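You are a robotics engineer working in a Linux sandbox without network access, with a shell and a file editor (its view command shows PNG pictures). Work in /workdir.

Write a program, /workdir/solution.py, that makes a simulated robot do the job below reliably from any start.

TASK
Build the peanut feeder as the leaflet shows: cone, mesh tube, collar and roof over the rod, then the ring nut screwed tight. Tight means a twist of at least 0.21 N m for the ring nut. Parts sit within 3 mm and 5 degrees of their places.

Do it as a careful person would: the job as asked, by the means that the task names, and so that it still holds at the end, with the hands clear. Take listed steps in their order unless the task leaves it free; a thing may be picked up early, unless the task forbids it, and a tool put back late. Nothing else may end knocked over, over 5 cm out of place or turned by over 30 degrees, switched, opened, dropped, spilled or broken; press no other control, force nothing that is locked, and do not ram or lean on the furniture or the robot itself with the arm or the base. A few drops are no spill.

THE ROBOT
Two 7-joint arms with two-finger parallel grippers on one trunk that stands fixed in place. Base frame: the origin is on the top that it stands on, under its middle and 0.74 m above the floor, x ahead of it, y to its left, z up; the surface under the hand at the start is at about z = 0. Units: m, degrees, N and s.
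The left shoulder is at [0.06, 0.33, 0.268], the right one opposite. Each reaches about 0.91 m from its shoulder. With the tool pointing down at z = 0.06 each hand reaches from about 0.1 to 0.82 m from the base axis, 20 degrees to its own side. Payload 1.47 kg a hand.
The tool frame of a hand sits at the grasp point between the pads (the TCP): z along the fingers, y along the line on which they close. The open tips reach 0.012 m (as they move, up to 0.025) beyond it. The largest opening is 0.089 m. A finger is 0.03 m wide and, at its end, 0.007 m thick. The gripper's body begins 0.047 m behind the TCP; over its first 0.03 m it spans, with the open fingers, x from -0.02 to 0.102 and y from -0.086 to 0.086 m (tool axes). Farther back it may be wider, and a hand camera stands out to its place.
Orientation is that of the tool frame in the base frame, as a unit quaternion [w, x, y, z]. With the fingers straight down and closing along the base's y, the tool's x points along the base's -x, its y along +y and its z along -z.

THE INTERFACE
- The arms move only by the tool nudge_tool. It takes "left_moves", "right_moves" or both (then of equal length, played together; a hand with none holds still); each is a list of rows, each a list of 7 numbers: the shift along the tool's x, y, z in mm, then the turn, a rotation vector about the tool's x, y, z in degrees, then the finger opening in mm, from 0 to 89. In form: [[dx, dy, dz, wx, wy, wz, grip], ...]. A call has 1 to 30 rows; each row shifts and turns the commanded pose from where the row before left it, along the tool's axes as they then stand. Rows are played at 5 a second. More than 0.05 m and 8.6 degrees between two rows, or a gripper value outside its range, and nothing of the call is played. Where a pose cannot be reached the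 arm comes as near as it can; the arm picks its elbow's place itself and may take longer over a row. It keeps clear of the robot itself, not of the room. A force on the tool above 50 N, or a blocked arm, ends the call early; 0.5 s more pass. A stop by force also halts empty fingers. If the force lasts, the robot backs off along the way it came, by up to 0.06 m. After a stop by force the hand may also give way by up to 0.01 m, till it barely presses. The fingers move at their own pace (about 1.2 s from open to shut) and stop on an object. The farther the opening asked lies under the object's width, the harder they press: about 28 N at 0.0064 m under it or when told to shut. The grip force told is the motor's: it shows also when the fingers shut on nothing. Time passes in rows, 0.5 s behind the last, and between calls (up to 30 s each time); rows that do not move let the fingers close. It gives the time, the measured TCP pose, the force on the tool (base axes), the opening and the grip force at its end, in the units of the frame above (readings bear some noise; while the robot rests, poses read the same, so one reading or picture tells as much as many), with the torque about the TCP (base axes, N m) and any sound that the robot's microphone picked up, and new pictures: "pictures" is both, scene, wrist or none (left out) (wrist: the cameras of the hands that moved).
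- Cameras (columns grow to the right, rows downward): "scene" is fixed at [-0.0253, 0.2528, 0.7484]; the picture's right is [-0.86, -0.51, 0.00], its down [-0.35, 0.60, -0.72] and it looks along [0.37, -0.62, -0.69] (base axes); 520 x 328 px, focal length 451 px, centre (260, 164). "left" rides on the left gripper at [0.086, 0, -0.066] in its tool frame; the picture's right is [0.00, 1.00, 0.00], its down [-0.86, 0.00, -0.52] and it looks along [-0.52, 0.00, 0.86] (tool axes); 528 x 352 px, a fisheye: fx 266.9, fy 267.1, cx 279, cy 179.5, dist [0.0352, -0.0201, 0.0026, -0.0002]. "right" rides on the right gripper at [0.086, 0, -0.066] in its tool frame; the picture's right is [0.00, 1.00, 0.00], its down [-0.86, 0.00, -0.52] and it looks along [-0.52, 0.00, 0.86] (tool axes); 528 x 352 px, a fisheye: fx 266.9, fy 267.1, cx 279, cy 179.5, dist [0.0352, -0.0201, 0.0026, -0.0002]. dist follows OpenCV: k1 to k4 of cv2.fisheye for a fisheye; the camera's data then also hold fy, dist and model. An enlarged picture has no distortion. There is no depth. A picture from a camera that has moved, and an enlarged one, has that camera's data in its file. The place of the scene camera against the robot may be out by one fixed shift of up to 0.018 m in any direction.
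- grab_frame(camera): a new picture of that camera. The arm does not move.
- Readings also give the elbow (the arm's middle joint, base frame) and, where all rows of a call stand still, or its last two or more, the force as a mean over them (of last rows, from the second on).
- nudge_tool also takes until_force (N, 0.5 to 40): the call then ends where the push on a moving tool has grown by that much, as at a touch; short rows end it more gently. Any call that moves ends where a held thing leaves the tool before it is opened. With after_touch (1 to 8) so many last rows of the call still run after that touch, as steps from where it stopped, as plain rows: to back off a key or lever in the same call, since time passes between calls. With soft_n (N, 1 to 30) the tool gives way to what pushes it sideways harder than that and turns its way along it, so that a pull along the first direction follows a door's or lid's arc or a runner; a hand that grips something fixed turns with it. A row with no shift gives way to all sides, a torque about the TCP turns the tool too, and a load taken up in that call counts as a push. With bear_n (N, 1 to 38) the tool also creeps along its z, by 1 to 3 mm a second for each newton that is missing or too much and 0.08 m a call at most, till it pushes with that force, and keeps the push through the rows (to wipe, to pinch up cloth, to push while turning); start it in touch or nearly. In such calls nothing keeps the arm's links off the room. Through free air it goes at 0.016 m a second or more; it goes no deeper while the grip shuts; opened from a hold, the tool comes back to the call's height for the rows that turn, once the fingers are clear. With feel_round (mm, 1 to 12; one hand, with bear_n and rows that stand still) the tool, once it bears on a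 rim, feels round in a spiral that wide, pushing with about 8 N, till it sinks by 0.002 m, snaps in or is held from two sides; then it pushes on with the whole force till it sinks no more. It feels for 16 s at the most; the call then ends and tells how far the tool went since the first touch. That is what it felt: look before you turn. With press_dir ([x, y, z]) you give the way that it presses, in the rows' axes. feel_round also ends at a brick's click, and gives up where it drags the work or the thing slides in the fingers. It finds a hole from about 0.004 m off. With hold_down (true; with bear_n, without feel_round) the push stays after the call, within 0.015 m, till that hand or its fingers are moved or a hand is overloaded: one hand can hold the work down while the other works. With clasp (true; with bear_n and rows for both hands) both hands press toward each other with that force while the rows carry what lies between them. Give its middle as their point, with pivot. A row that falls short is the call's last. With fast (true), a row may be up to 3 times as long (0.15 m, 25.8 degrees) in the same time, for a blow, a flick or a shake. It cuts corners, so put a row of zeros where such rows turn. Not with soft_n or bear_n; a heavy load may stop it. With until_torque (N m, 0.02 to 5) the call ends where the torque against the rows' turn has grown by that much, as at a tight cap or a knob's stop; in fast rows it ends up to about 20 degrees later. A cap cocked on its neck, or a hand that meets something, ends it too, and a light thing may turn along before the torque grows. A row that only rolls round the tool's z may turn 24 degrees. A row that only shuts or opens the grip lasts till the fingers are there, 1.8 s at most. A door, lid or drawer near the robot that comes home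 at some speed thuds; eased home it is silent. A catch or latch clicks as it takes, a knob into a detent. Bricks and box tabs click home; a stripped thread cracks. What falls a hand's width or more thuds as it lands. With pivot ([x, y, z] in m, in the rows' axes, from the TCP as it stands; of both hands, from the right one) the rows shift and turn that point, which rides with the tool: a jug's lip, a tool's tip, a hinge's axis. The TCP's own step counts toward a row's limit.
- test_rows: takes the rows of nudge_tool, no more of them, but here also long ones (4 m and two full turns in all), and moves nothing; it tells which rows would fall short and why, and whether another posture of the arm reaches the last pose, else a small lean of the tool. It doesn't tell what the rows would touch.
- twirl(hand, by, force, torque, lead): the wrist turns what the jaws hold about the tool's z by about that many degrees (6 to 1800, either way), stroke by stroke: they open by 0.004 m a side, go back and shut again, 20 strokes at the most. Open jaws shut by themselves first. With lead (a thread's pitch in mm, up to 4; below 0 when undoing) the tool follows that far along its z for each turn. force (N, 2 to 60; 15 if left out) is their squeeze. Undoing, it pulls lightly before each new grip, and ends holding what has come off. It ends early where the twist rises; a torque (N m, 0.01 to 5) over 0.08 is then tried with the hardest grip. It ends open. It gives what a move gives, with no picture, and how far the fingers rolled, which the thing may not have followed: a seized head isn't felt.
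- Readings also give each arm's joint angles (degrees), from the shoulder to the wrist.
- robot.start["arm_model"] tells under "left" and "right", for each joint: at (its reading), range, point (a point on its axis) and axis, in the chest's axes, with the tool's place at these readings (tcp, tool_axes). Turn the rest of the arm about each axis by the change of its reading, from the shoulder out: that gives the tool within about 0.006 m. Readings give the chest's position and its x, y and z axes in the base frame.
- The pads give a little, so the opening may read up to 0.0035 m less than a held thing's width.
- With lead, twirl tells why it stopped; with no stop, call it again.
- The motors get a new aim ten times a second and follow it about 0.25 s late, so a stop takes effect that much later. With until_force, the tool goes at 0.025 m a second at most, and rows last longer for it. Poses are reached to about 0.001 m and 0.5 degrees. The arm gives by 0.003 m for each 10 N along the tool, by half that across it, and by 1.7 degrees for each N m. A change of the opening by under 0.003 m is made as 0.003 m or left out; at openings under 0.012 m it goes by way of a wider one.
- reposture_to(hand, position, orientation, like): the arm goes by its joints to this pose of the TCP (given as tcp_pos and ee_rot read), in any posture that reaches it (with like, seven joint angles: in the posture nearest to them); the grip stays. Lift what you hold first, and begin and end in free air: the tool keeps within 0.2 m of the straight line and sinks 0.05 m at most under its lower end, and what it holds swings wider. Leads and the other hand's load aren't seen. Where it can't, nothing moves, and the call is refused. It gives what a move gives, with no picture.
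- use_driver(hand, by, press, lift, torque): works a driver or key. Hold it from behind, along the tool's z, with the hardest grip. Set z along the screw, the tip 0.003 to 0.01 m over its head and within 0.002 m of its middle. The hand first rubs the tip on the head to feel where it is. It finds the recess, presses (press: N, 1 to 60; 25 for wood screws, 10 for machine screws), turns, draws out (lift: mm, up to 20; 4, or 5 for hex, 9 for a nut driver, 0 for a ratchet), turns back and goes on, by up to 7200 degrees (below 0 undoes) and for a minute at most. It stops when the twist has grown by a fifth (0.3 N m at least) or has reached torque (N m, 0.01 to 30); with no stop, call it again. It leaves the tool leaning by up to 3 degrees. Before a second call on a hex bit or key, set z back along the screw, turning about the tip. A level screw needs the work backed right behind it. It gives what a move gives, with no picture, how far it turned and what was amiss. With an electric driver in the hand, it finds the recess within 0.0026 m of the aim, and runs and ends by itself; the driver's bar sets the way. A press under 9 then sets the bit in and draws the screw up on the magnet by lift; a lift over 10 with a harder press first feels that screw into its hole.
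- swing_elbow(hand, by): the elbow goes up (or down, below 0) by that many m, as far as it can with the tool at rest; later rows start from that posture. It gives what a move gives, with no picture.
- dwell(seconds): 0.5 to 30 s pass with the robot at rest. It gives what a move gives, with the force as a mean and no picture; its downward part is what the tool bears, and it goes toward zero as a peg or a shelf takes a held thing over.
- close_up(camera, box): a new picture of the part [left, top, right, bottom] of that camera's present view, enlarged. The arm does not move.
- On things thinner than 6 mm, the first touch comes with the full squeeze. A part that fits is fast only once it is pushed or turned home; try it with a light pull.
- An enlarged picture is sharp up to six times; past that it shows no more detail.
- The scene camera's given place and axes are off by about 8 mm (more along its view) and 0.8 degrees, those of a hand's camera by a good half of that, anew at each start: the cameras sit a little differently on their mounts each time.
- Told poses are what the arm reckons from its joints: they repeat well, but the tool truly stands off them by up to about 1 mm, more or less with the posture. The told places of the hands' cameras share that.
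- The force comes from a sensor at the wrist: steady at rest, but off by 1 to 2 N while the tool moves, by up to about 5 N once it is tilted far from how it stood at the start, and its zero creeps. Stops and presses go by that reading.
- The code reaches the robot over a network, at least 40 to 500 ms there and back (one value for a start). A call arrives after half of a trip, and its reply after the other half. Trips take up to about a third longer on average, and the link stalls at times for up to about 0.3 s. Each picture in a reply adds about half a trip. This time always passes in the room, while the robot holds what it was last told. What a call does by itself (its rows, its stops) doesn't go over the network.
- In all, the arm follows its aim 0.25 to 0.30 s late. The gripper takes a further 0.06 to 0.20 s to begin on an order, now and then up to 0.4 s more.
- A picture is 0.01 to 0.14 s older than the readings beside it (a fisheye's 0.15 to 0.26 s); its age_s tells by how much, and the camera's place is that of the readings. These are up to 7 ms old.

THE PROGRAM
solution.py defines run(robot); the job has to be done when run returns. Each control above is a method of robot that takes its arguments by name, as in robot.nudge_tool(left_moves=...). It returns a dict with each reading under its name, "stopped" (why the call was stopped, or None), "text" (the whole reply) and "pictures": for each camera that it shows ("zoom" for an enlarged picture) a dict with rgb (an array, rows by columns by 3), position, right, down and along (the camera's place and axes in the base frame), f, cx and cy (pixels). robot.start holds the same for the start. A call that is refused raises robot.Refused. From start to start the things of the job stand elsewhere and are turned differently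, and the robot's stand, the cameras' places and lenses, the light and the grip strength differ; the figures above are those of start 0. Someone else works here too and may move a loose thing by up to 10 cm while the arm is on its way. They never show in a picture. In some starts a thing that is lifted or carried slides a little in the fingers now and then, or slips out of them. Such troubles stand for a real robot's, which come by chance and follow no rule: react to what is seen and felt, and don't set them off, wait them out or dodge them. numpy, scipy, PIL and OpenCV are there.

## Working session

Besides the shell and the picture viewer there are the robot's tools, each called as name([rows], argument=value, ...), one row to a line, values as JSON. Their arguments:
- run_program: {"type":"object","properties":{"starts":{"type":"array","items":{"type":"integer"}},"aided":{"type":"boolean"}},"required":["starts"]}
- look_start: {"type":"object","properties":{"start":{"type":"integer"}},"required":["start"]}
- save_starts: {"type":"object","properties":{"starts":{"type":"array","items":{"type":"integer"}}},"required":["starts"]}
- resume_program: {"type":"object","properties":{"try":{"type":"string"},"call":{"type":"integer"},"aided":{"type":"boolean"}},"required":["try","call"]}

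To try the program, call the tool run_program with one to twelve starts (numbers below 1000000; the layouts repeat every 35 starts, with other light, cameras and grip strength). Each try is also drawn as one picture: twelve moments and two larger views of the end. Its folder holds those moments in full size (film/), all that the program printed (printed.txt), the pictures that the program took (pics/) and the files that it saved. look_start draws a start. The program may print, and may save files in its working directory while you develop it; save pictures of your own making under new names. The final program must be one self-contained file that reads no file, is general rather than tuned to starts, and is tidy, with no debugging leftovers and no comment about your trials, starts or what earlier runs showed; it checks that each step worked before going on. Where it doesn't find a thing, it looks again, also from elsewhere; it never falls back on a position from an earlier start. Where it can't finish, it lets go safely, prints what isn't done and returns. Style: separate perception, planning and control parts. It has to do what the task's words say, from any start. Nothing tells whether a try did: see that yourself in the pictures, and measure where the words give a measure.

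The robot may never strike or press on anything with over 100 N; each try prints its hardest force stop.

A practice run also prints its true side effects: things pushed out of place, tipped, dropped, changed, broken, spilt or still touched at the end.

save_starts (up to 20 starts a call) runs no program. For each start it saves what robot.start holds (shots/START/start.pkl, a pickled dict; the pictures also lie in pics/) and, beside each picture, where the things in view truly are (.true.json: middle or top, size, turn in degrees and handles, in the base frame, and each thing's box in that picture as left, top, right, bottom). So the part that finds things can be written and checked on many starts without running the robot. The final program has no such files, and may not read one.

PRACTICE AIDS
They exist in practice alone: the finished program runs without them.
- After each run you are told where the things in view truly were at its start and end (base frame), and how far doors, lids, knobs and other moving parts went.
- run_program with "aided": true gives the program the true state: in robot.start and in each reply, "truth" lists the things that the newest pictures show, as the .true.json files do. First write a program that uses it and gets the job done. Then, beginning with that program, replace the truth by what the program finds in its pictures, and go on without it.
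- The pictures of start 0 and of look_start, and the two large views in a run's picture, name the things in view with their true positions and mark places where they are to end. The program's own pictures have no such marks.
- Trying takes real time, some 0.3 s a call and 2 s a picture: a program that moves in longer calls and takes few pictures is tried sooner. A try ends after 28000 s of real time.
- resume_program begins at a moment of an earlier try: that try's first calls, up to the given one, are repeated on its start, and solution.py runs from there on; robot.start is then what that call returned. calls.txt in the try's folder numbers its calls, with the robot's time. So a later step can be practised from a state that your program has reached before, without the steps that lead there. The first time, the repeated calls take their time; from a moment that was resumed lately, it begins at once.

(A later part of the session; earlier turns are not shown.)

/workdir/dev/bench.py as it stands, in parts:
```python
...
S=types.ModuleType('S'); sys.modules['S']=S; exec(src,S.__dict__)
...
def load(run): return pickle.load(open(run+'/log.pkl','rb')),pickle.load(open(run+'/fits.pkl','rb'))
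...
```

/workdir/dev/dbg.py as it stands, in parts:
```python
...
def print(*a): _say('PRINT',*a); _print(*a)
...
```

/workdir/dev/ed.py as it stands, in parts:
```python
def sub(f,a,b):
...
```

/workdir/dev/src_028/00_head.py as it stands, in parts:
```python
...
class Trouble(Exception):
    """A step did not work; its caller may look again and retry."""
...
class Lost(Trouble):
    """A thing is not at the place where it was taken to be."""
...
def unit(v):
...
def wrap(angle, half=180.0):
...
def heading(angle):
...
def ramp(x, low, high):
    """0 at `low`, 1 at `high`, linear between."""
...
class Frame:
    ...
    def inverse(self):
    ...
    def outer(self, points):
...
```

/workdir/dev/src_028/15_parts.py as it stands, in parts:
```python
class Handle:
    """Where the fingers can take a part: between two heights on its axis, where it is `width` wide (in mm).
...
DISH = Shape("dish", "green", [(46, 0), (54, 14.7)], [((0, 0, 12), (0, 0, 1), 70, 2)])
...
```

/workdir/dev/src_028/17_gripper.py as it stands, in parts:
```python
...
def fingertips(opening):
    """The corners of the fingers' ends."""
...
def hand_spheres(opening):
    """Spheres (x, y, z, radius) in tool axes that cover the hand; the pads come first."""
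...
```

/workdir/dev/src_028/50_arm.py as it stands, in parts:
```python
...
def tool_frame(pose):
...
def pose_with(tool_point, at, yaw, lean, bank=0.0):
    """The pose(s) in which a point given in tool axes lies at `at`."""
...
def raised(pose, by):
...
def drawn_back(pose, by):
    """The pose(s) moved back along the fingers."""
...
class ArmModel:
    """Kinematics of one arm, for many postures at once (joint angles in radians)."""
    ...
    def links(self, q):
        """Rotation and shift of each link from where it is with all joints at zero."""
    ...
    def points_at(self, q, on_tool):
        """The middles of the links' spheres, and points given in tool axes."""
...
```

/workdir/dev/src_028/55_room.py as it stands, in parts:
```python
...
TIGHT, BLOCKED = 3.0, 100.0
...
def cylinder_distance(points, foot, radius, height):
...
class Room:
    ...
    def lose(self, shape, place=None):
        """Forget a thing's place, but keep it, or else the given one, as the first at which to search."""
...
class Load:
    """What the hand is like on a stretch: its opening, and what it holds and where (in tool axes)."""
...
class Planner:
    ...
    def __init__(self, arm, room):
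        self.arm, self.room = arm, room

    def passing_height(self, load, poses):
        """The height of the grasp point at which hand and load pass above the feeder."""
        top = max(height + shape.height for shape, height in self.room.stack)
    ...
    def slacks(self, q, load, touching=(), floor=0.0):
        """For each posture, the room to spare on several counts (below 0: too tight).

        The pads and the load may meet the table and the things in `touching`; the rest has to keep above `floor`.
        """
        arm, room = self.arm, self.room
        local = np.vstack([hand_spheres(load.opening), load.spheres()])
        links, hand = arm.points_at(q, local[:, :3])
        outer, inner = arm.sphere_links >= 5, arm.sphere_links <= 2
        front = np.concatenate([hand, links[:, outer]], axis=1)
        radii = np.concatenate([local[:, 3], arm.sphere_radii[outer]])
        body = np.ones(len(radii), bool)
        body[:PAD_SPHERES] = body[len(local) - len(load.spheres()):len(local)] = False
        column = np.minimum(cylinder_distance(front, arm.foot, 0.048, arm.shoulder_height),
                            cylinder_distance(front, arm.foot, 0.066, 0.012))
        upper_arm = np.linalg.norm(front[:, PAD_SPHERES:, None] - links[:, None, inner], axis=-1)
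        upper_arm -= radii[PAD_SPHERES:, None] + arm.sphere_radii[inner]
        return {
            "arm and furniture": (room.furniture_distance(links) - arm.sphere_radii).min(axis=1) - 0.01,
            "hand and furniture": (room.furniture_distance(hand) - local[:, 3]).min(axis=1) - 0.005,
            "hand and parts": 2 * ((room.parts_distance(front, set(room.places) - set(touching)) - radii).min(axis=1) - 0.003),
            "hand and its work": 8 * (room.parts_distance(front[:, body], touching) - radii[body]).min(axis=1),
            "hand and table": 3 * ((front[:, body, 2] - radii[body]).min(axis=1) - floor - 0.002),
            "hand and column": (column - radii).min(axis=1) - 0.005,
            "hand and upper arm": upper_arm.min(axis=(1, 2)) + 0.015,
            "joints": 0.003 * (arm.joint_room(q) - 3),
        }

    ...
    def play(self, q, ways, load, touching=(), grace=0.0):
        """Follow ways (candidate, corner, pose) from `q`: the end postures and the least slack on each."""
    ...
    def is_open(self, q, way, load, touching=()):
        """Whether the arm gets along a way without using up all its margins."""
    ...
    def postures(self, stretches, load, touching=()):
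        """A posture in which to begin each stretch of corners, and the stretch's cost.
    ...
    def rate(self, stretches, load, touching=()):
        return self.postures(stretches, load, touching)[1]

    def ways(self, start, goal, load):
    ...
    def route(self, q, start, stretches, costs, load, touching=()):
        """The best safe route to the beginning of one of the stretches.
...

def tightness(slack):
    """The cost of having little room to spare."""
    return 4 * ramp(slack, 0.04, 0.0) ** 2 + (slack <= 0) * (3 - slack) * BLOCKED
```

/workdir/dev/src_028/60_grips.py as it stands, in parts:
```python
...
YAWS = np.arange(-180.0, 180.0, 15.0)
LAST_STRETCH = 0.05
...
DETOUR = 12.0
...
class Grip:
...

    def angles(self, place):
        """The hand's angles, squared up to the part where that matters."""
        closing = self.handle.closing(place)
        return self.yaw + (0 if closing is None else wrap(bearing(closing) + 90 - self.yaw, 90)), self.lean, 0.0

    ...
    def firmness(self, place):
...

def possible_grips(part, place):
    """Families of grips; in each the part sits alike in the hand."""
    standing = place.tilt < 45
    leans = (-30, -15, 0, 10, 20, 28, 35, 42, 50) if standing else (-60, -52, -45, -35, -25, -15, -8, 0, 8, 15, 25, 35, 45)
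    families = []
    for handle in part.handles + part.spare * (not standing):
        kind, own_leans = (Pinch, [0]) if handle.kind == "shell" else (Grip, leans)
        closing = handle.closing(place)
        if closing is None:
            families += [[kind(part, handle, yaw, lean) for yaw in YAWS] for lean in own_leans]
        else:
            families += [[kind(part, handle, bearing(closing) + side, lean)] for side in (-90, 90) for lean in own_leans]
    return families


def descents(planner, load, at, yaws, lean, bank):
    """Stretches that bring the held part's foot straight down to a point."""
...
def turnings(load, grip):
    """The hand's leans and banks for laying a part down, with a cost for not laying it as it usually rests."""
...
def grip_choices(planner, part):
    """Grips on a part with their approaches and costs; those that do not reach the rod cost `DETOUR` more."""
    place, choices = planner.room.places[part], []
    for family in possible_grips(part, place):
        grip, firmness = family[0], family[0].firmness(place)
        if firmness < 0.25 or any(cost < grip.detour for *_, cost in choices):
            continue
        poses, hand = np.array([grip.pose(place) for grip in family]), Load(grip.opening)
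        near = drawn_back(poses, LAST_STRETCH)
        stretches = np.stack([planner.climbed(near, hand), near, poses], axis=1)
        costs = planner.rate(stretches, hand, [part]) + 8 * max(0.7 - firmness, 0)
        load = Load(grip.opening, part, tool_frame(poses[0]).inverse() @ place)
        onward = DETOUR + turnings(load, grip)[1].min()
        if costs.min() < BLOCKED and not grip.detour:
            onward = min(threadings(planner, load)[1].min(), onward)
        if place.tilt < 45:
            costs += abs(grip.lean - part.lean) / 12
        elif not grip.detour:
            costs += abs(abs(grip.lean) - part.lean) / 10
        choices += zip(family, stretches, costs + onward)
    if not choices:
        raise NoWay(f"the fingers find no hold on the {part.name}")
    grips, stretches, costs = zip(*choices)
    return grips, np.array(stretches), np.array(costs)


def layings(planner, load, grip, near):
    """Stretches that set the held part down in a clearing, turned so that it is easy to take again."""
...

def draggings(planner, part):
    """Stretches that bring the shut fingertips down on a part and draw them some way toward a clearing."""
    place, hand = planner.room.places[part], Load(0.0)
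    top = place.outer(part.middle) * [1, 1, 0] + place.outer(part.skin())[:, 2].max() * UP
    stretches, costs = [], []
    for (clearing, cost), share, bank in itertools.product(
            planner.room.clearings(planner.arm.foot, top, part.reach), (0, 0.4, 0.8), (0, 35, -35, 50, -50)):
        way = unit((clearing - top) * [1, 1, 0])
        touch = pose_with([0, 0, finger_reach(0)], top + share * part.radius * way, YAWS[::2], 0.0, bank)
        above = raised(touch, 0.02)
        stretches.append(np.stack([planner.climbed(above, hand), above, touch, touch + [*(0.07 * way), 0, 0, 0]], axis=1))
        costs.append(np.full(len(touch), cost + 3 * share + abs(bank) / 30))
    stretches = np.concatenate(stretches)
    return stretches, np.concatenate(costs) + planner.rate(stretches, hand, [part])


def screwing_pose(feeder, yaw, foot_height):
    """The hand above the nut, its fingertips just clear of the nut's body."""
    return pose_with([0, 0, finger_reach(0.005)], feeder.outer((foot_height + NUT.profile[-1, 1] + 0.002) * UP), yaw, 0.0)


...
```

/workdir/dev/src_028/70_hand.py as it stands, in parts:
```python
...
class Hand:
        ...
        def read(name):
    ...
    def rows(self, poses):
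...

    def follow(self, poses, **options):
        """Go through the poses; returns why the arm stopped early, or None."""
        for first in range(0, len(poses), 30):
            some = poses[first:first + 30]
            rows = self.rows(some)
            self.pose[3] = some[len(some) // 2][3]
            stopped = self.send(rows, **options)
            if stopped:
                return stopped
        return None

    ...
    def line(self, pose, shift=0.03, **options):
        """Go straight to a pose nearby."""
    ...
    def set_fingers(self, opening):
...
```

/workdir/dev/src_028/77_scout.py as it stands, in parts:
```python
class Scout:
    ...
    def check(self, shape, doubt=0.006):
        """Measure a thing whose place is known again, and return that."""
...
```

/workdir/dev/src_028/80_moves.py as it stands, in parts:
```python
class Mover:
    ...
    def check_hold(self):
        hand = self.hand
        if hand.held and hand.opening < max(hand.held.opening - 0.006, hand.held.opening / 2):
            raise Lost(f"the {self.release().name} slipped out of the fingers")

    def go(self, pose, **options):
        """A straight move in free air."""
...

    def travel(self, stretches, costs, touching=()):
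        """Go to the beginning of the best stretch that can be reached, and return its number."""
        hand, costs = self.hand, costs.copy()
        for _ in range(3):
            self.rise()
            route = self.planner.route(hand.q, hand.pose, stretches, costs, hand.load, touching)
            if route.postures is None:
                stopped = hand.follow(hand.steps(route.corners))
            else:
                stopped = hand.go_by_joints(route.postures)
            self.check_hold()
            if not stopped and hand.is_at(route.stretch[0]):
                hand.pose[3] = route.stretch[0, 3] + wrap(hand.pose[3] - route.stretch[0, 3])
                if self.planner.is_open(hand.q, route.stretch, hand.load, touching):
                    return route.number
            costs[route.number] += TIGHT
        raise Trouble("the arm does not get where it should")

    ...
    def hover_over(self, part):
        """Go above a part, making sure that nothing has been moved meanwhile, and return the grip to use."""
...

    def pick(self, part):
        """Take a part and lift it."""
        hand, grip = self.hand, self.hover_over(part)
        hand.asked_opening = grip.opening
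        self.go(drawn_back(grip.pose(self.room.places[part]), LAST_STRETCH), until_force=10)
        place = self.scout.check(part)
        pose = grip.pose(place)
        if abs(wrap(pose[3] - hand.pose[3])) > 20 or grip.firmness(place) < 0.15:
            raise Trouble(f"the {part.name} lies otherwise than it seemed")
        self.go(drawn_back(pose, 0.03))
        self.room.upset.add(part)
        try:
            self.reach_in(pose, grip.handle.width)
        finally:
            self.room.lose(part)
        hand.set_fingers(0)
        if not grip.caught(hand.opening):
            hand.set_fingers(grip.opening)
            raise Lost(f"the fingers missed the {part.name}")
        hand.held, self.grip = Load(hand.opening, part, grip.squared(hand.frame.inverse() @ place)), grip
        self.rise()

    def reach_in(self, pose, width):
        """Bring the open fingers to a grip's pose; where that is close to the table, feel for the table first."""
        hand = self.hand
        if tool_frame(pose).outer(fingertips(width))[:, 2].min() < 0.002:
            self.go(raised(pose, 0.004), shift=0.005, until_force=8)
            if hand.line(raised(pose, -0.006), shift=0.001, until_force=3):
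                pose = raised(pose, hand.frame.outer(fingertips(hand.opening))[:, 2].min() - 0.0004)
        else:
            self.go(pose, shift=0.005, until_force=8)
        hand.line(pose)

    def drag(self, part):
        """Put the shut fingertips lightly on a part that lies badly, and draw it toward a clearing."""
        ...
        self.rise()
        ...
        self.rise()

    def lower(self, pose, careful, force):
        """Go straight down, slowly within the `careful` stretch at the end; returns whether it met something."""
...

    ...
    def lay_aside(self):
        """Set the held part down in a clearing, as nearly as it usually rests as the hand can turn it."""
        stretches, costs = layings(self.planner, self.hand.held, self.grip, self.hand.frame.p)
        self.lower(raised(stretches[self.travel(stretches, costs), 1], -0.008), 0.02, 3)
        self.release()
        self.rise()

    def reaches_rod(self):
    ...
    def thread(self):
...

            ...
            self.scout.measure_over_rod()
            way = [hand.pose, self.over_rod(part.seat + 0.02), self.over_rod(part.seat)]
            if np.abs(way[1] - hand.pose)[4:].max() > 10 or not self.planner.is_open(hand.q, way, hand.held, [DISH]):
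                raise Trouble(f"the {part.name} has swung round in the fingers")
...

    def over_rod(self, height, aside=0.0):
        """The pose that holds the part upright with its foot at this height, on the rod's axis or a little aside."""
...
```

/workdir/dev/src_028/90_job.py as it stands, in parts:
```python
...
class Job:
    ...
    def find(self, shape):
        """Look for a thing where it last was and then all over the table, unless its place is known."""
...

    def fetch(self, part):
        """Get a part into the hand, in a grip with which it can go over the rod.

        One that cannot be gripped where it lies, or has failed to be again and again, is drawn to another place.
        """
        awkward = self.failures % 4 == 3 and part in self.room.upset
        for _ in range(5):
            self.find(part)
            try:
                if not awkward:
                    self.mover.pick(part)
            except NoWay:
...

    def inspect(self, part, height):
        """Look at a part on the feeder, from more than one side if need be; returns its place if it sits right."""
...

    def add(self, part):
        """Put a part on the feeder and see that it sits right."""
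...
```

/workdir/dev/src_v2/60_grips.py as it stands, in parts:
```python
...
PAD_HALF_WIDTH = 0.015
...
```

View /workdir/runs/031_start29/film.png

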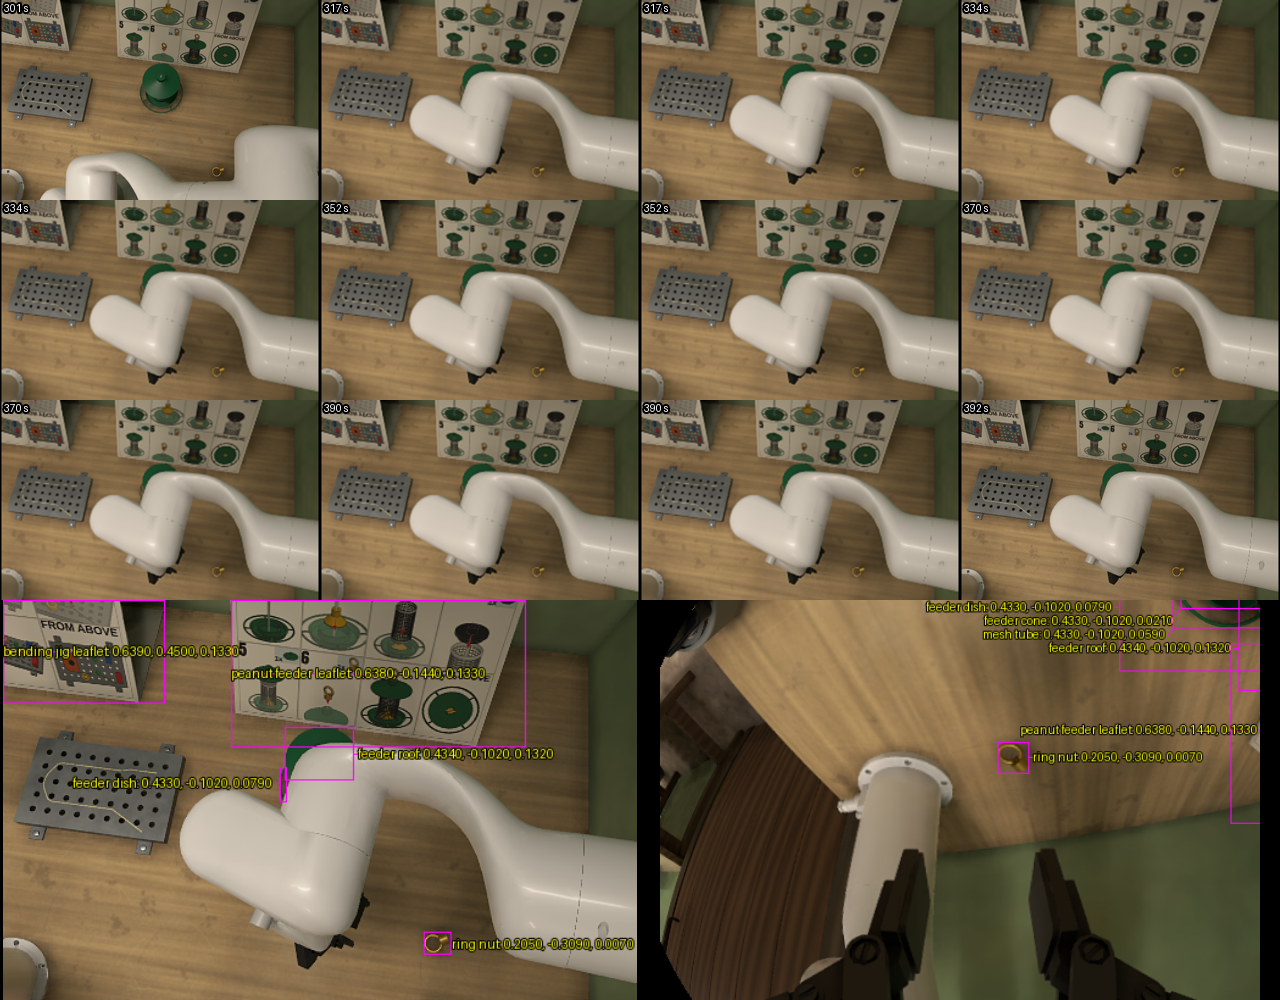

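```bash
cd /workdir/dev && cat > t_self3.py <<'E'
from bench import *
import glob,re
np.set_printoptions(precision=3,suppress=True,linewidth=170)
st=pickle.load(open('/workdir/runs/028_start29/log.pkl','rb'))[0][2]; A=S.ArmModel(st,'right'); print(np.degrees(A.limits).round().tolist())
R=np.load('/tmp/self.npy')
for r in R[R[:,8]>0.008]:
    q=r[11:][None]; sp=S.hand_spheres(r[5]); links,hand=A.points_at(q,sp[:,:3])
    d=S.cylinder_distance(hand[0],A.foot,0,A.shoulder_height)-sp[:,3]; o=A.sphere_links>=5; dl=S.cylinder_distance(links[0,o],A.foot,0,A.shoulder_height)-A.sphere_radii[o]
    print((r[:6]*[1000,1000,1,1,1,1000]).round().astype(int),'pads %.0f links %.0f body %.0f cam %.0f wrist %.0f upper %.0f'%(1000*d[:18].min(),1000*d[18:22].min(),1000*d[22:30].min(),1000*d[30:].min(),1000*dl.min(),1000*r[7]),'z %.0f'%(1000*hand[0,d.argmin(),2]))
for run in sorted(glob.glob('/workdir/runs/02[3-8]*')):
    try: L=pickle.load(open(run+'/log.pkl','rb')); w=float(re.findall(r'room (\S+)',open(run+'/dbg.txt').read())[-1])
    except Exception: continue
    q=np.radians([l[2]['right_joint angles'] for l in L if 'right_joint angles' in l[2]]); links,_=A.points_at(q,np.zeros((1,3))); g=links[...,1]-A.sphere_radii-w
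    print(run[-11:],w,'%.0f'%(1000*g.min()),A.sphere_links[g.min(0).argmin()],[l[2]['text'].count('leant') for l in L if 'text' in l[2]].count(1),end=' | ')
E
python3 t_self3.py
```

```text
[[-175.0, 175.0], [-116.0, 118.0], [-175.0, 175.0], [-3.0, 181.0], [-175.0, 175.0], [-95.0, 178.0], [-175.0, 175.0]]
[122 170 116  45  20  60] pads 82 links 52 body 75 cam 110 wrist 122 upper 30 z 223
[ 134  170 -131  -30   20   20] pads 111 links 105 body 110 cam 59 wrist 140 upper 24 z 284
[106 170 -33  30 -20  85] pads 72 links 90 body 110 cam 199 wrist 165 upper 66 z 183
[135  25  93  30  20  20] pads 110 links 97 body 106 cam 163 wrist 157 upper 108 z 79
[124 170  66 -15  20  85] pads 74 links 56 body 89 cam 160 wrist 135 upper 26 z 239
[145  25 -75 -45 -20  85] pads 94 links 68 body 105 cam 164 wrist 151 upper 99 z 82
[121  70  65   0  20  20] pads 94 links 86 body 93 cam 170 wrist 131 upper 88 z 130
[113 170  43  45   0  60] pads 73 links 90 body 116 cam 201 wrist 174 upper 82 z 166
[125  25 -71  45   0  60] pads 83 links 79 body 102 cam 183 wrist 140 upper 95 z 40
[134 170 -93 -15   0  85] pads 83 links 49 body 83 cam 120 wrist 114 upper 30 z 218
[ 151   25 -115   45  -20   60] pads 111 links 81 body 102 cam 127 wrist 114 upper 84 z 78
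[105  25  -8  45 -20  85] pads 90 links 114 body 128 cam 209 wrist 187 upper 121 z 42
[116  70 -50  45  20  20] pads 90 links 93 body 104 cam 197 wrist 153 upper 100 z 59
[117  70 -23  30   0  20] pads 89 links 104 body 106 cam 207 wrist 144 upper 95 z 57
[121  25  71  45 -20  43] pads 89 links 75 body 89 cam 176 wrist 132 upper 91 z 41
[134  25 121  15  20  85] pads 87 links 68 body 97 cam 119 wrist 120 upper 81 z 94
[103 170 -17  45   0  20] pads 74 links 97 body 118 cam 205 wrist 178 upper 83 z 163
[ 91 170  -4  45 -20  20] pads 65 links 89 body 113 cam 195 wrist 173 upper 78 z 168
[108 170 -48  45   0  60] pads 66 links 81 body 108 cam 192 wrist 166 upper 73 z 166
[121  25 -48  45 -20  20] pads 90 links 103 body 128 cam 204 wrist 196 upper 125 z 23
[110 170  60  30  20  60] pads 67 links 75 body 101 cam 185 wrist 162 upper 52 z 173
[121  25  70  30  20  60] pads 78 links 81 body 106 cam 184 wrist 163 upper 111 z 28
[117  70  51  45 -20  85] pads 72 links 85 body 104 cam 197 wrist 157 upper 105 z 55
[ 107  170 -116  -30    0   43] pads 72 links 67 body 81 cam 78 wrist 126 upper 43 z 213
[134  25 109  15  20  43] pads 99 links 83 body 100 cam 140 wrist 124 upper 83 z 87
[116  70 -31  45   0  85] pads 82 links 105 body 128 cam 212 wrist 164 upper 118 z 71
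[104  25 -28  30   0  43] pads 72 links 88 body 92 cam 192 wrist 89 upper 54 z 14
[112  25  49  45   0  43] pads 75 links 85 body 110 cam 195 wrist 167 upper 109 z 19
[115  70  26  30   0  43] pads 84 links 100 body 104 cam 204 wrist 144 upper 94 z 59
[101 170  31  45  20  43] pads 66 links 88 body 118 cam 197 wrist 183 upper 77 z 173
[134 170  -5   0   0  85] pads 124 links 127 body 70 cam 182 wrist 108 upper 35 z 265
[124  70  77  45   0  20] pads 103 links 87 body 95 cam 175 wrist 148 upper 101 z 105
[125  25  73  15  20  43] pads 89 links 84 body 102 cam 179 wrist 142 upper 93 z 87
[ 92 170  -4  15 -20  85] pads 84 links 92 body 65 cam 170 wrist 116 upper 30 z 267
[122  70 112 -45   0  43] pads 87 links 83 body 102 cam 99 wrist 157 upper 83 z 83
[120  70 -64  45  20  60] pads 80 links 77 body 95 cam 184 wrist 131 upper 87 z 69
[112 170 -40  30   0  43] pads 77 links 88 body 99 cam 193 wrist 148 upper 64 z 159
[137 170  83 -15   0  20] pads 118 links 80 body 82 cam 129 wrist 110 upper 47 z 218
[124 170 -50 -30 -20  43] pads 93 links 66 body 74 cam 144 wrist 106 upper 40 z 228
[112 170 -11  15  20  43] pads 90 links 102 body 73 cam 185 wrist 123 upper 38 z 267
[100 170  24  30   0  60] pads 70 links 88 body 89 cam 190 wrist 144 upper 54 z 161
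[106 170 -20  45  20  43] pads 75 links 98 body 115 cam 207 wrist 176 upper 81 z 156
[103  25 -20  30   0  60] pads 75 links 94 body 92 cam 195 wrist 120 upper 81 z 16
[112 170 -71  15 -20  43] pads 75 links 73 body 90 cam 170 wrist 146 upper 44 z 232
[103  25  28  30  20  20] pads 73 links 90 body 109 cam 197 wrist 147 upper 96 z 18
[120 170 -92  15 -20  85] pads 68 links 53 body 91 cam 155 wrist 145 upper 23 z 239
[108  25 -37  30   0  20] pads 80 links 89 body 96 cam 191 wrist 124 upper 83 z 12
[124 170 -78  30   0  85] pads 72 links 53 body 85 cam 165 wrist 127 upper 37 z 213
[129  25  99 -30  20  43] pads 94 links 88 body 107 cam 148 wrist 162 upper 111 z 83
[112 170   7  15 -20  60] pads 93 links 108 body 76 cam 187 wrist 127 upper 41 z 267
[104 170 -35   0 -20  43] pads 76 links 72 body 78 cam 162 wrist 114 upper 43 z 234
[124  70 -56  30 -20  43] pads 86 links 94 body 117 cam 201 wrist 163 upper 105 z 68
[131 170  34   0   0  60] pads 101 links 92 body 78 cam 172 wrist 106 upper 43 z 265
[ 118  170 -136  -30    0   43] pads 82 links 91 body 107 cam 76 wrist 151 upper 41 z 291
[139  25 -81  45   0  20] pads 119 links 97 body 105 cam 181 wrist 135 upper 91 z 60
[108  25 -27  30 -20  85] pads 78 links 97 body 114 cam 203 wrist 148 upper 97 z 38
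[124 170  18   0   0  85] pads 103 links 104 body 63 cam 170 wrist 100 upper 28 z 265
[139  70  96  45   0  60] pads 100 links 65 body 89 cam 155 wrist 130 upper 87 z 105
[120  70 -49  15 -20  20] pads 91 links 97 body 105 cam 192 wrist 128 upper 85 z 58
[137  25 101 -45   0  43] pads 105 links 87 body 104 cam 114 wrist 154 upper 109 z 60
/023_start1 -0.643 47 4 0 | 023_start10 -0.648 54 4 0 | /023_start3 -0.653 45 5 0 | /023_start4 -0.748 49 6 0 | /023_start6 -0.598 54 5 0 | /023_start7 -0.748 47 4 0 | /023_start8 -0.743 45 5 0 | /023_start9 -0.543 51 4 0 | /024_start3 -0.653 48 4 0 | /024_start4 -0.748 49 6 0 | /024_start7 -0.748 48 6 0 | /024_start8 -0.743 45 5 0 | /025_start1 -0.643 35 5 0 | 025_start10 -0.648 51 4 0 | 025_start12 -0.548 25 4 0 | 025_start22 -0.493 43 4 0 | /025_start3 -0.653 24 5 0 | /025_start8 -0.748 49 5 0 | 027_start17 -0.648 35 6 0 | 027_start19 -0.648 48 5 0 | 027_start22 -0.493 29 4 0 | 027_start27 -0.848 56 6 0 | 027_start29 -0.548 37 5 0 | /027_start3 -0.653 16 5 0 | 027_start34 -0.648 36 5 0 | /027_start8 -0.743 44 5 0 | 028_start12 -0.548 24 4 0 | 028_start29 -0.548 50 4 0 | 028_start34 -0.648 23 5 0 | 
```

```bash
cd /workdir && cat dev/ed.py && PYTHONPATH=dev python3 - <<'E'
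from ed import sub
import re
# planner
sub('src/55_room.py','''        self.arm, self.room = arm, room

    def passing_height''','''        self.arm, self.room = arm, room
        self.failed_poses = []

    def passing_height''')
sub('src/55_room.py','cylinder_distance(front, arm.foot, 0.066, 0.012))','cylinder_distance(front, arm.foot, 0.066, 0.12))')
sub('src/55_room.py','arm.sphere_radii).min(axis=1) - 0.01,','arm.sphere_radii).min(axis=1) - 0.022,')
sub('src/55_room.py','''        return self.postures(stretches, load, touching)[1]
''','''        return self.postures(stretches, load, touching)[1] + distrust(stretches, self.failed_poses)
''')
sub('src/55_room.py','''def tightness(slack):''','''def distrust(stretches, failed_poses):
    """The cost of ending near poses at which the arm has failed before."""
    change = stretches[:, -1:] - np.reshape(failed_poses, (-1, 6))
    unlike = np.linalg.norm(change[..., :3], axis=-1) / 0.06 + np.linalg.norm(wrap(change[..., 3:]), axis=-1) / 45
    return 4 * TIGHT * ramp(unlike, 1, 0).sum(axis=1)


def tightness(slack):''')
# grips
sub('src/60_grips.py','''def possible_grips(part, place):
    """Families of grips; in each the part sits alike in the hand."""''','''class Clamp(Grip):
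    """The fingers on both sides of a whole part, close to the table; this serves only to drag it."""
    detour = 1.5 * DETOUR

    def caught(self, opening):
        return opening > 0.003

    def seatings(self, place):
        skin = place.outer(self.part.skin())
        along = skin @ heading(self.yaw + 90)
        tips = fingertips(self.handle.width)
        lowest = [PAD_HALF_WIDTH * np.clip(self.lean / 45, -1, 1), 0, tips[0, 2]]
        pose = pose_with(lowest, skin[[along.argmin(), along.argmax()]].mean(axis=0), self.yaw, self.lean)
        pose = raised(pose, 0.0005 - tool_frame(pose).outer(fingertips(np.ptp(along)))[:, 2].min())
        return pose[None], np.array([0.5 if np.ptp(along) < self.handle.width else -1])

    def angles(self, place):
        return self.yaw, self.lean, 0.0

    def squared(self, seat):
        return seat


def possible_grips(part, place):
    """Families of grips; in each the part sits about alike in the hand."""''')
sub('src/60_grips.py','''for side in (-90, 90) for lean in own_leans]
    return families
''','''for side in (-90, 90) for lean in own_leans]
    whole = Handle(0, 0, min(2000 * part.reach, 65))
    yaws = [yaw for yaw in YAWS if Clamp(part, whole, yaw, 0).firmness(place) > 0]
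    return families + [[Clamp(part, whole, yaw, lean) for yaw in yaws] for lean in (0, 15, 30, 45, -15, -30, -45) if yaws]
''')
sub('src/60_grips.py','''        onward = DETOUR + turnings(load, grip)[1].min()''','''        onward = max(DETOUR, grip.detour) + turnings(load, grip)[1].min()''')
s=open('src/60_grips.py').read()
a=s.index('def draggings'); b=s.index('def screwing_pose')
s=s[:a]+'''def dragging(planner, q, start, load):
    """The pose to which a clamped part is best drawn along the table, toward a clearing."""
    clearings, costs = zip(*planner.room.clearings(planner.arm.foot, start[:3], load.shape.reach))
    ends = raised(start, 0.001) + np.pad(0.08 * unit((clearings - start[:3])[:, :2]), ((0, 0), (0, 4)))
    ways = np.stack(np.broadcast_arrays(start, ends), axis=1)
    return ends[np.argmin(costs + tightness(planner.play(q, ways, load)[1]))]


'''+s[b:]
s=s.replace('''    def angles(self, place):
        return self.yaw, self.lean, 0.0

''','')
open('src/60_grips.py','w').write(s)
# hand
sub('src/70_hand.py','''    def follow(self, poses, **options):''','''    def can_follow(self, poses):
        """Whether the robot itself finds these poses in reach, one after the other."""
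        return "fall short" not in self.robot.test_rows(**{f"{self.side}_moves": self.rows(poses)})["text"]

    def follow(self, poses, **options):''')
# moves
sub('src/80_moves.py','''                if self.planner.is_open(hand.q, route.stretch, hand.load, touching):
                    return route.number
            costs[route.number] += TIGHT
''','''                if self.is_open(route.stretch[1:], touching):
                    return route.number
            self.planner.failed_poses.append(route.stretch[-1])
            costs = costs + distrust(stretches, route.stretch[-1])
''')
sub('src/80_moves.py','''        hand, costs = self.hand, costs.copy()
''','''        hand = self.hand
''')
sub('src/80_moves.py','''    def travel(self, stretches''','''    def is_open(self, corners, touching):
        """Whether the arm gets from where it stands through the corners, by the room's record and by its own account."""
        hand = self.hand
        return not len(corners) or (self.planner.is_open(hand.q, [hand.pose, *corners], hand.load, touching)
                                    and hand.can_follow(corners))

    def travel(self, stretches''')
sub('src/80_moves.py','''            way = [hand.pose, self.over_rod(part.seat + 0.02), self.over_rod(part.seat)]
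            if np.abs(way[1] - hand.pose)[4:].max() > 10 or not self.planner.is_open(hand.q, way, hand.held, [DISH]):''','''            way = [self.over_rod(part.seat + 0.02), self.over_rod(part.seat)]
            if np.abs(way[0] - hand.pose)[4:].max() > 10 or not self.is_open(way, [DISH]):''')
s=open('src/80_moves.py').read()
a=s.index('    def pick(self, part)'); b=s.index('    def reach_in')
s=s[:a]+'''    def pick(self, part):
        """Take hold of a part. After a failure, it is looked for afresh and the same grip is not soon tried again."""
        hand = self.hand
        try:
            grip = self.hover_over(part)
            self.planner.failed_poses.append(grip.pose(self.room.places[part]))
            hand.asked_opening = grip.opening
            self.go(drawn_back(self.planner.failed_poses[-1], LAST_STRETCH), until_force=10)
            place = self.scout.check(part)
            pose = grip.pose(place)
            if abs(wrap(pose[3] - hand.pose[3])) > 20 or grip.firmness(place) < 0.15:
                raise Trouble(f"the {part.name} lies otherwise than it seemed")
            self.go(drawn_back(pose, 0.03))
            self.room.upset.add(part)
            self.reach_in(pose, grip.handle.width)
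        finally:
            self.room.lose(part)
        hand.set_fingers(0)
        if not grip.caught(hand.opening):
            hand.set_fingers(grip.opening)
            raise Lost(f"the fingers missed the {part.name}")
        self.planner.failed_poses.pop()
        hand.held, self.grip = Load(hand.opening, part, grip.squared(hand.frame.inverse() @ place)), grip

'''+s[b:]
a=s.index('    def drag(self, part)'); b=s.index('    def lower(self')
s=s[:a]+s[b:]
open('src/80_moves.py','w').write(s)
sub('src/80_moves.py','''        """Set the held part down in a clearing, as nearly as it usually rests as the hand can turn it."""
        stretches, costs = layings(self.planner, self.hand.held, self.grip, self.hand.frame.p)
        self.lower(raised(stretches[self.travel(stretches, costs), 1], -0.008), 0.02, 3)
''','''        """Bring the held part to a clearing, as nearly as it usually rests as the hand can turn it."""
        hand = self.hand
        if isinstance(self.grip, Clamp):
            hand.line(dragging(self.planner, hand.q, hand.pose, hand.held), shift=0.008, until_force=10)
        else:
            stretches, costs = layings(self.planner, hand.held, self.grip, hand.frame.p)
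            self.lower(raised(stretches[self.travel(stretches, costs), 1], -0.008), 0.02, 3)
''')
s=open('src/90_job.py').read()
a=s.index('    def fetch'); b=s.index('    def inspect')
s=s[:a]+'''    def fetch(self, part):
        """Get a part into the hand, in a grip with which it can go over the rod."""
        for _ in range(5):
            self.find(part)
            self.mover.pick(part)
            if self.mover.reaches_rod():
                return
            self.mover.lay_aside()
        raise Trouble(f"no grip on the {part.name} reaches the rod")

'''+s[b:]
open('src/90_job.py','w').write(s)
E
bash dev/build.sh; cd dev; cat z10.py | head -30; time OMP_NUM_THREADS=1 OPENBLAS_NUM_THREADS=1 python3 t_plan.py all
```

```text
def sub(f,a,b):
    f='/workdir/src/'+f if not f.startswith(('/','src','dev')) else f
    s=open(f).read(); assert s.count(a)==1,(f,a,s.count(a)); open(f,'w').write(s.replace(a,b))
exec(open('/workdir/dev/sv.py').read())
def true_place(shape,t):
    c=np.array(t['centre'])
    if shape is NUT:
        R=turn([0,0,t['yaw']])@turn([t['tilt'],0,0]); return Frame(c-R[:,2]*.02,R)
    return Frame(c-UP*(.079 if shape is DISH else shape.height/2))
ST10=pickle.load(open('/workdir/runs/007_start10/log.pkl','rb'))[0][2]
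M10=Frame(np.array([-.0028,-.0008,.0067]),turn([.31,-.92,.74]))
def zooms(runs=('007','008','009','010','011','012','013')):
    rb=Rb(); rb.start=ST10; h=Hand(rb,'right',ArmModel(ST10,'right')); eyes=Eyes(rb,h); eyes.mount=M10; eyes.certainty=eyes.certainty*100
    out={}
    for run in runs:
        for i,(n,kw,r) in enumerate(pickle.load(open(f'/workdir/runs/{run}_start10/log.pkl','rb'))):
            if 'right_tcp_pos' in r: h.note(r)
            if n=='close_up' and kw['camera']=='right':
                T={NAMES[t['name']]:t for t in r.get('truth',[]) if t['name'] in NAMES}
                out[run[1:]+'.%d'%i]=(eyes.develop(r['pictures']['zoom']),T,h.frame,h.opening)
    return eyes,out
def draw(pic,bodies,g=.7,col=(0,0,255),im=None):
    if im is None: im=gam(pic.rgb,g); im[pic.free<.5]=im[pic.free<.5]*.7
    for s,f in bodies:
        pts,_,_=visible_outline(pic,s,f,[b for b in bodies if b[1] is not f])
        for u in pic.project(pts): cv2.circle(im,tuple(np.round(u*8).astype(int)),9,col,-1,cv2.LINE_AA,3)
    return im
if __name__=='__main__':
    eyes,Z=zooms(); ims=[]
    for k,(p,T,F,w) in Z.items():
        print(k,p.rgb.shape[:2],round(w*1000),[s.name for s in T]); ims.append(gam(p.rgb,.8))
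    mont(ims,'dev/a.png',7,.38,list(Z))
 0 r0.23 | co 0.28 L42 1.1/0.0 | me 0.38 L20 0.0/0.0 | co 0.25 L10 1.1/0.0 | ro 0.36 L10 0.4/0.0 | ri 0.30 L15(-89) 0.4/0.0 | scr 0.0
 1 r0.24 | co 0.34 L42 1.1/0.0 | me 0.20 L20 0.0/0.0 | co 0.10 L35 7.8/0.0 | ro 0.45 L10 0.4/0.0 | ri 0.39 L15(-89) 0.4/0.0 | scr 0.0
 2 r0.35 | co 0.27 L42 1.1/0.0 | me 0.32 L20 0.0/0.0 | co 0.16 L28 3.3/0.0 | ro 0.46 L10 0.4/0.0 | ri 0.32 L8(-96) 1.2/0.0 | scr 0.0
 3 r0.19 | co 0.33 L42 1.3/0.0 | me 0.32 L20 0.0/0.0 | co 0.38 L10 2.6/0.1 | ro 0.37 L10 0.4/0.0 | ri 0.29 L15(119) 14.4/320.2 | scr 1.7
 4 r0.30 | co 0.38 L42 1.1/0.0 | me 0.28 L20 0.0/0.0 | co 0.18 L20 2.8/0.0 | ro 0.32 L0 0.4/0.0 | ri 0.38 L15(-89) 0.7/0.2 | scr 0.0
 5 r0.35 | co 0.25 L42 1.1/0.0 | me 0.37 L20 0.0/0.0 | co 0.46 L0 0.8/0.0 | ro 0.15 L28 2.9/0.0 | ri 0.42 L15(-89) 1.5/0.0 | scr 0.0
 6 r0.27 | co 0.40 L42 1.1/0.0 | me 0.24 L20 0.0/0.0 | co 0.19 L20 3.2/0.0 | ro 0.33 L0 0.4/0.0 | ri 0.26 L25(129) 14.8/319.3 | scr 0.0
 7 r0.24 | co 0.28 L42 1.1/0.0 | me 0.44 L20 0.0/0.0 | co 0.18 L20 2.8/0.0 | ro 0.39 L10 0.4/0.0 | ri 0.16 L25(129) 17.0/319.8 | scr 0.0
 8 r0.32 | co 0.26 L42 1.1/0.0 | me 0.33 L20 0.0/0.0 | co 0.23 L10 1.4/0.0 | ro 0.39 L0 0.4/0.0 | ri 0.53 L-45(-149) 19.9/307.0 | scr 0.0
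 9 r0.30 | co 0.46 L42 1.1/0.0 | me 0.43 L20 0.0/0.0 | co 0.12 L35 4.4/0.0 | ro 0.29 L10 0.5/0.1 | ri 0.42 L-8(-112) 4.1/0.0 | scr 1.6
10 r0.35 | co 0.25 L42 1.1/0.0 | me 0.45 L20 0.0/0.0 | co 0.18 L20 2.8/0.0 | ro 0.33 L0 0.4/0.0 | ri 0.23 L0(-104) 3.2/0.0 | scr 0.0
11 r0.36 | co 0.39 L42 1.1/0.0 | me 0.31 L20 0.0/0.0 | co 0.22 L20 2.4/0.0 | ro 0.36 L10 0.9/0.0 | ri 0.20 L25(129) 14.1/319.3 | scr 0.0
12 r0.29 | co 0.66 L42 4.6/0.0 | me 0.37 L20 0.0/0.0 | co 0.20 L20 2.7/0.0 | ro 0.32 L10 0.8/0.4 | ri 0.18 L25(129) 14.8/319.5 | scr 2.3
13 r0.33 | co 0.22 L42 1.1/0.0 | me 0.32 L20 0.0/0.0 | co 0.14 L35 3.9/0.0 | ro 0.20 L20 1.8/0.0 | ri 0.33 L15(-89) 2.2/0.0 | scr 0.0
14 r0.43 | co 0.38 L42 1.1/0.0 | me 0.20 L20 0.0/0.0 | co 0.28 L10 2.0/0.9 | ro 0.15 L28 4.5/1.6 | ri 0.35 L15(-89) 0.4/0.0 | scr 3.4
15 r0.19 | co 0.38 L42 1.1/0.0 | me 0.28 L20 0.0/0.0 | co 0.50 L10 1.2/0.1 | ro 0.33 L10 0.4/0.0 | ri 0.21 L15(-89) 0.4/0.0 | scr 0.1
16 r0.30 | co 0.16 L42 1.1/0.0 | me 0.43 L20 0.0/0.0 | co 0.14 L35 3.9/0.0 | ro 0.48 L0 0.4/0.0 | ri 0.30 L15(-89) 0.5/0.0 | scr 0.0
17 r0.16 | co 0.15 L42 1.1/0.0 | me 0.37 L20 0.1/0.1 | co 0.30 L10 1.9/0.8 | ro 0.44 L10 0.8/0.3 | ri 0.36 L15(-89) 0.6/0.0 | scr 0.6
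18 r0.35 | co 0.16 L42 1.1/0.0 | me 0.27 L20 0.0/0.0 | co 0.28 L0 1.0/0.0 | ro 0.43 L0 0.4/0.0 | ri 0.31 L15(-89) 0.4/0.0 | scr 0.0
19 r0.37 | co 0.36 L42 1.1/0.0 | me 0.22 L20 0.0/0.0 | co 0.12 L35 4.9/0.0 | ro 0.31 L0 0.4/0.0 | ri 0.13 L-45(59) 5.4/0.0 | scr 0.0
20 r0.35 | co 0.20 L42 1.1/0.0 | me 0.33 L20 0.0/0.0 | co 0.46 L0 0.8/0.0 | ro 0.18 L20 2.0/0.0 | ri 0.49 L15(-89) 0.4/0.0 | scr 0.0
21 r0.18 | co 0.34 L42 2.0/0.0 | me 0.39 L35 1.2/0.0 | co 0.26 L10 2.8/1.7 | ro 0.39 L0 1.7/1.2 | ri 0.39 L15(-89) 0.4/0.0 | scr 1.9
22 r0.16 | co 0.37 L35 6.6/2.7 | me 0.36 L20 1.0/1.0 | co 0.42 L10 2.2/1.1 | ro 0.33 L10 1.6/1.0 | ri 0.13 L-30e 22.0/307.1 | scr 4.1
23 r0.17 | co 0.50 L42 1.1/0.0 | me 0.39 L20 0.0/0.0 | co 0.17 L42 5.0/0.0 | ro 0.39 L10 0.6/0.2 | ri 0.27 L-8(-112) 2.5/0.1 | scr 0.4
24 r0.30 | co 0.45 L42 2.5/0.0 | me 0.37 L20 0.0/0.0 | co 0.28 L10 2.8/0.0 | ro 0.23 L20 1.7/0.0 | ri 0.31 L15(-89) 0.5/0.1 | scr 1.7
25 r0.33 | co 0.48 L42 1.1/0.0 | me 0.46 L20 0.0/0.0 | co 0.19 L20 2.5/0.0 | ro 0.21 L10 1.6/0.0 | ri 0.40 L8(-96) 0.7/0.0 | scr 0.0
26 r0.22 | co 0.32 L42 1.1/0.0 | me 0.44 L20 0.0/0.0 | co 0.18 L20 2.8/0.0 | ro 0.40 L10 0.4/0.0 | ri 0.47 L15(-89) 0.9/0.0 | scr 0.0
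27 r0.30 | co 0.09 L42 4.9/0.0 | me 0.23 L20 0.0/0.0 | co 0.17 L28 3.3/0.0 | ro 0.22 L10 1.1/0.0 | ri 0.53 L15(119) 12.6/319.1 | scr 0.0
28 r0.35 | co 0.19 L42 1.1/0.0 | me 0.34 L20 0.0/0.0 | co 0.39 L10 1.2/0.0 | ro 0.41 L0 0.4/0.0 | ri 0.29 L15(-89) 0.4/0.0 | scr 0.0
29 r0.44 | co 0.37 L42 1.1/0.0 | me 0.55 L20 0.0/0.0 | co 0.27 L10 1.1/0.0 | ro 0.28 L10 0.4/0.0 | ri 0.15 L-25(-129) 19.0/308.0 | scr 0.0
30 r0.26 | co 0.20 L42 1.1/0.0 | me 0.32 L20 0.0/0.0 | co 0.14 L28 3.9/0.0 | ro 0.34 L0 0.4/0.0 | ri 0.23 L-8(-112) 3.1/0.1 | scr 0.0
31 r0.33 | co 0.13 L42 1.1/0.0 | me 0.32 L20 0.0/0.0 | co 0.28 L0 0.9/0.0 | ro 0.49 L0 0.4/0.0 | ri 0.20 L15(-89) 0.7/0.0 | scr 0.0
32 r0.37 | co 0.42 L42 1.1/0.0 | me 0.20 L20 0.0/0.0 | co 0.39 L0 0.8/0.0 | ro 0.19 L20 1.8/0.0 | ri 0.49 L15(-89) 0.4/0.0 | scr 0.0
33 r0.35 | co 0.30 L42 1.1/0.0 | me 0.40 L20 0.0/0.0 | co 0.15 L28 3.5/0.0 | ro 0.35 L0 0.4/0.0 | ri 0.20 L8(-96) 3.4/0.1 | scr 0.0
34 r0.18 | co 0.28 L42 1.1/0.0 | me 0.17 L20 0.0/0.0 | co 0.36 L10 1.3/0.2 | ro 0.29 L10 0.5/0.0 | ri 0.45 L30e 20.5/304.0 | scr 0.2
295.0391948223114
real	4m55.596s
user	8m40.307s
sys	0m0.408s
```

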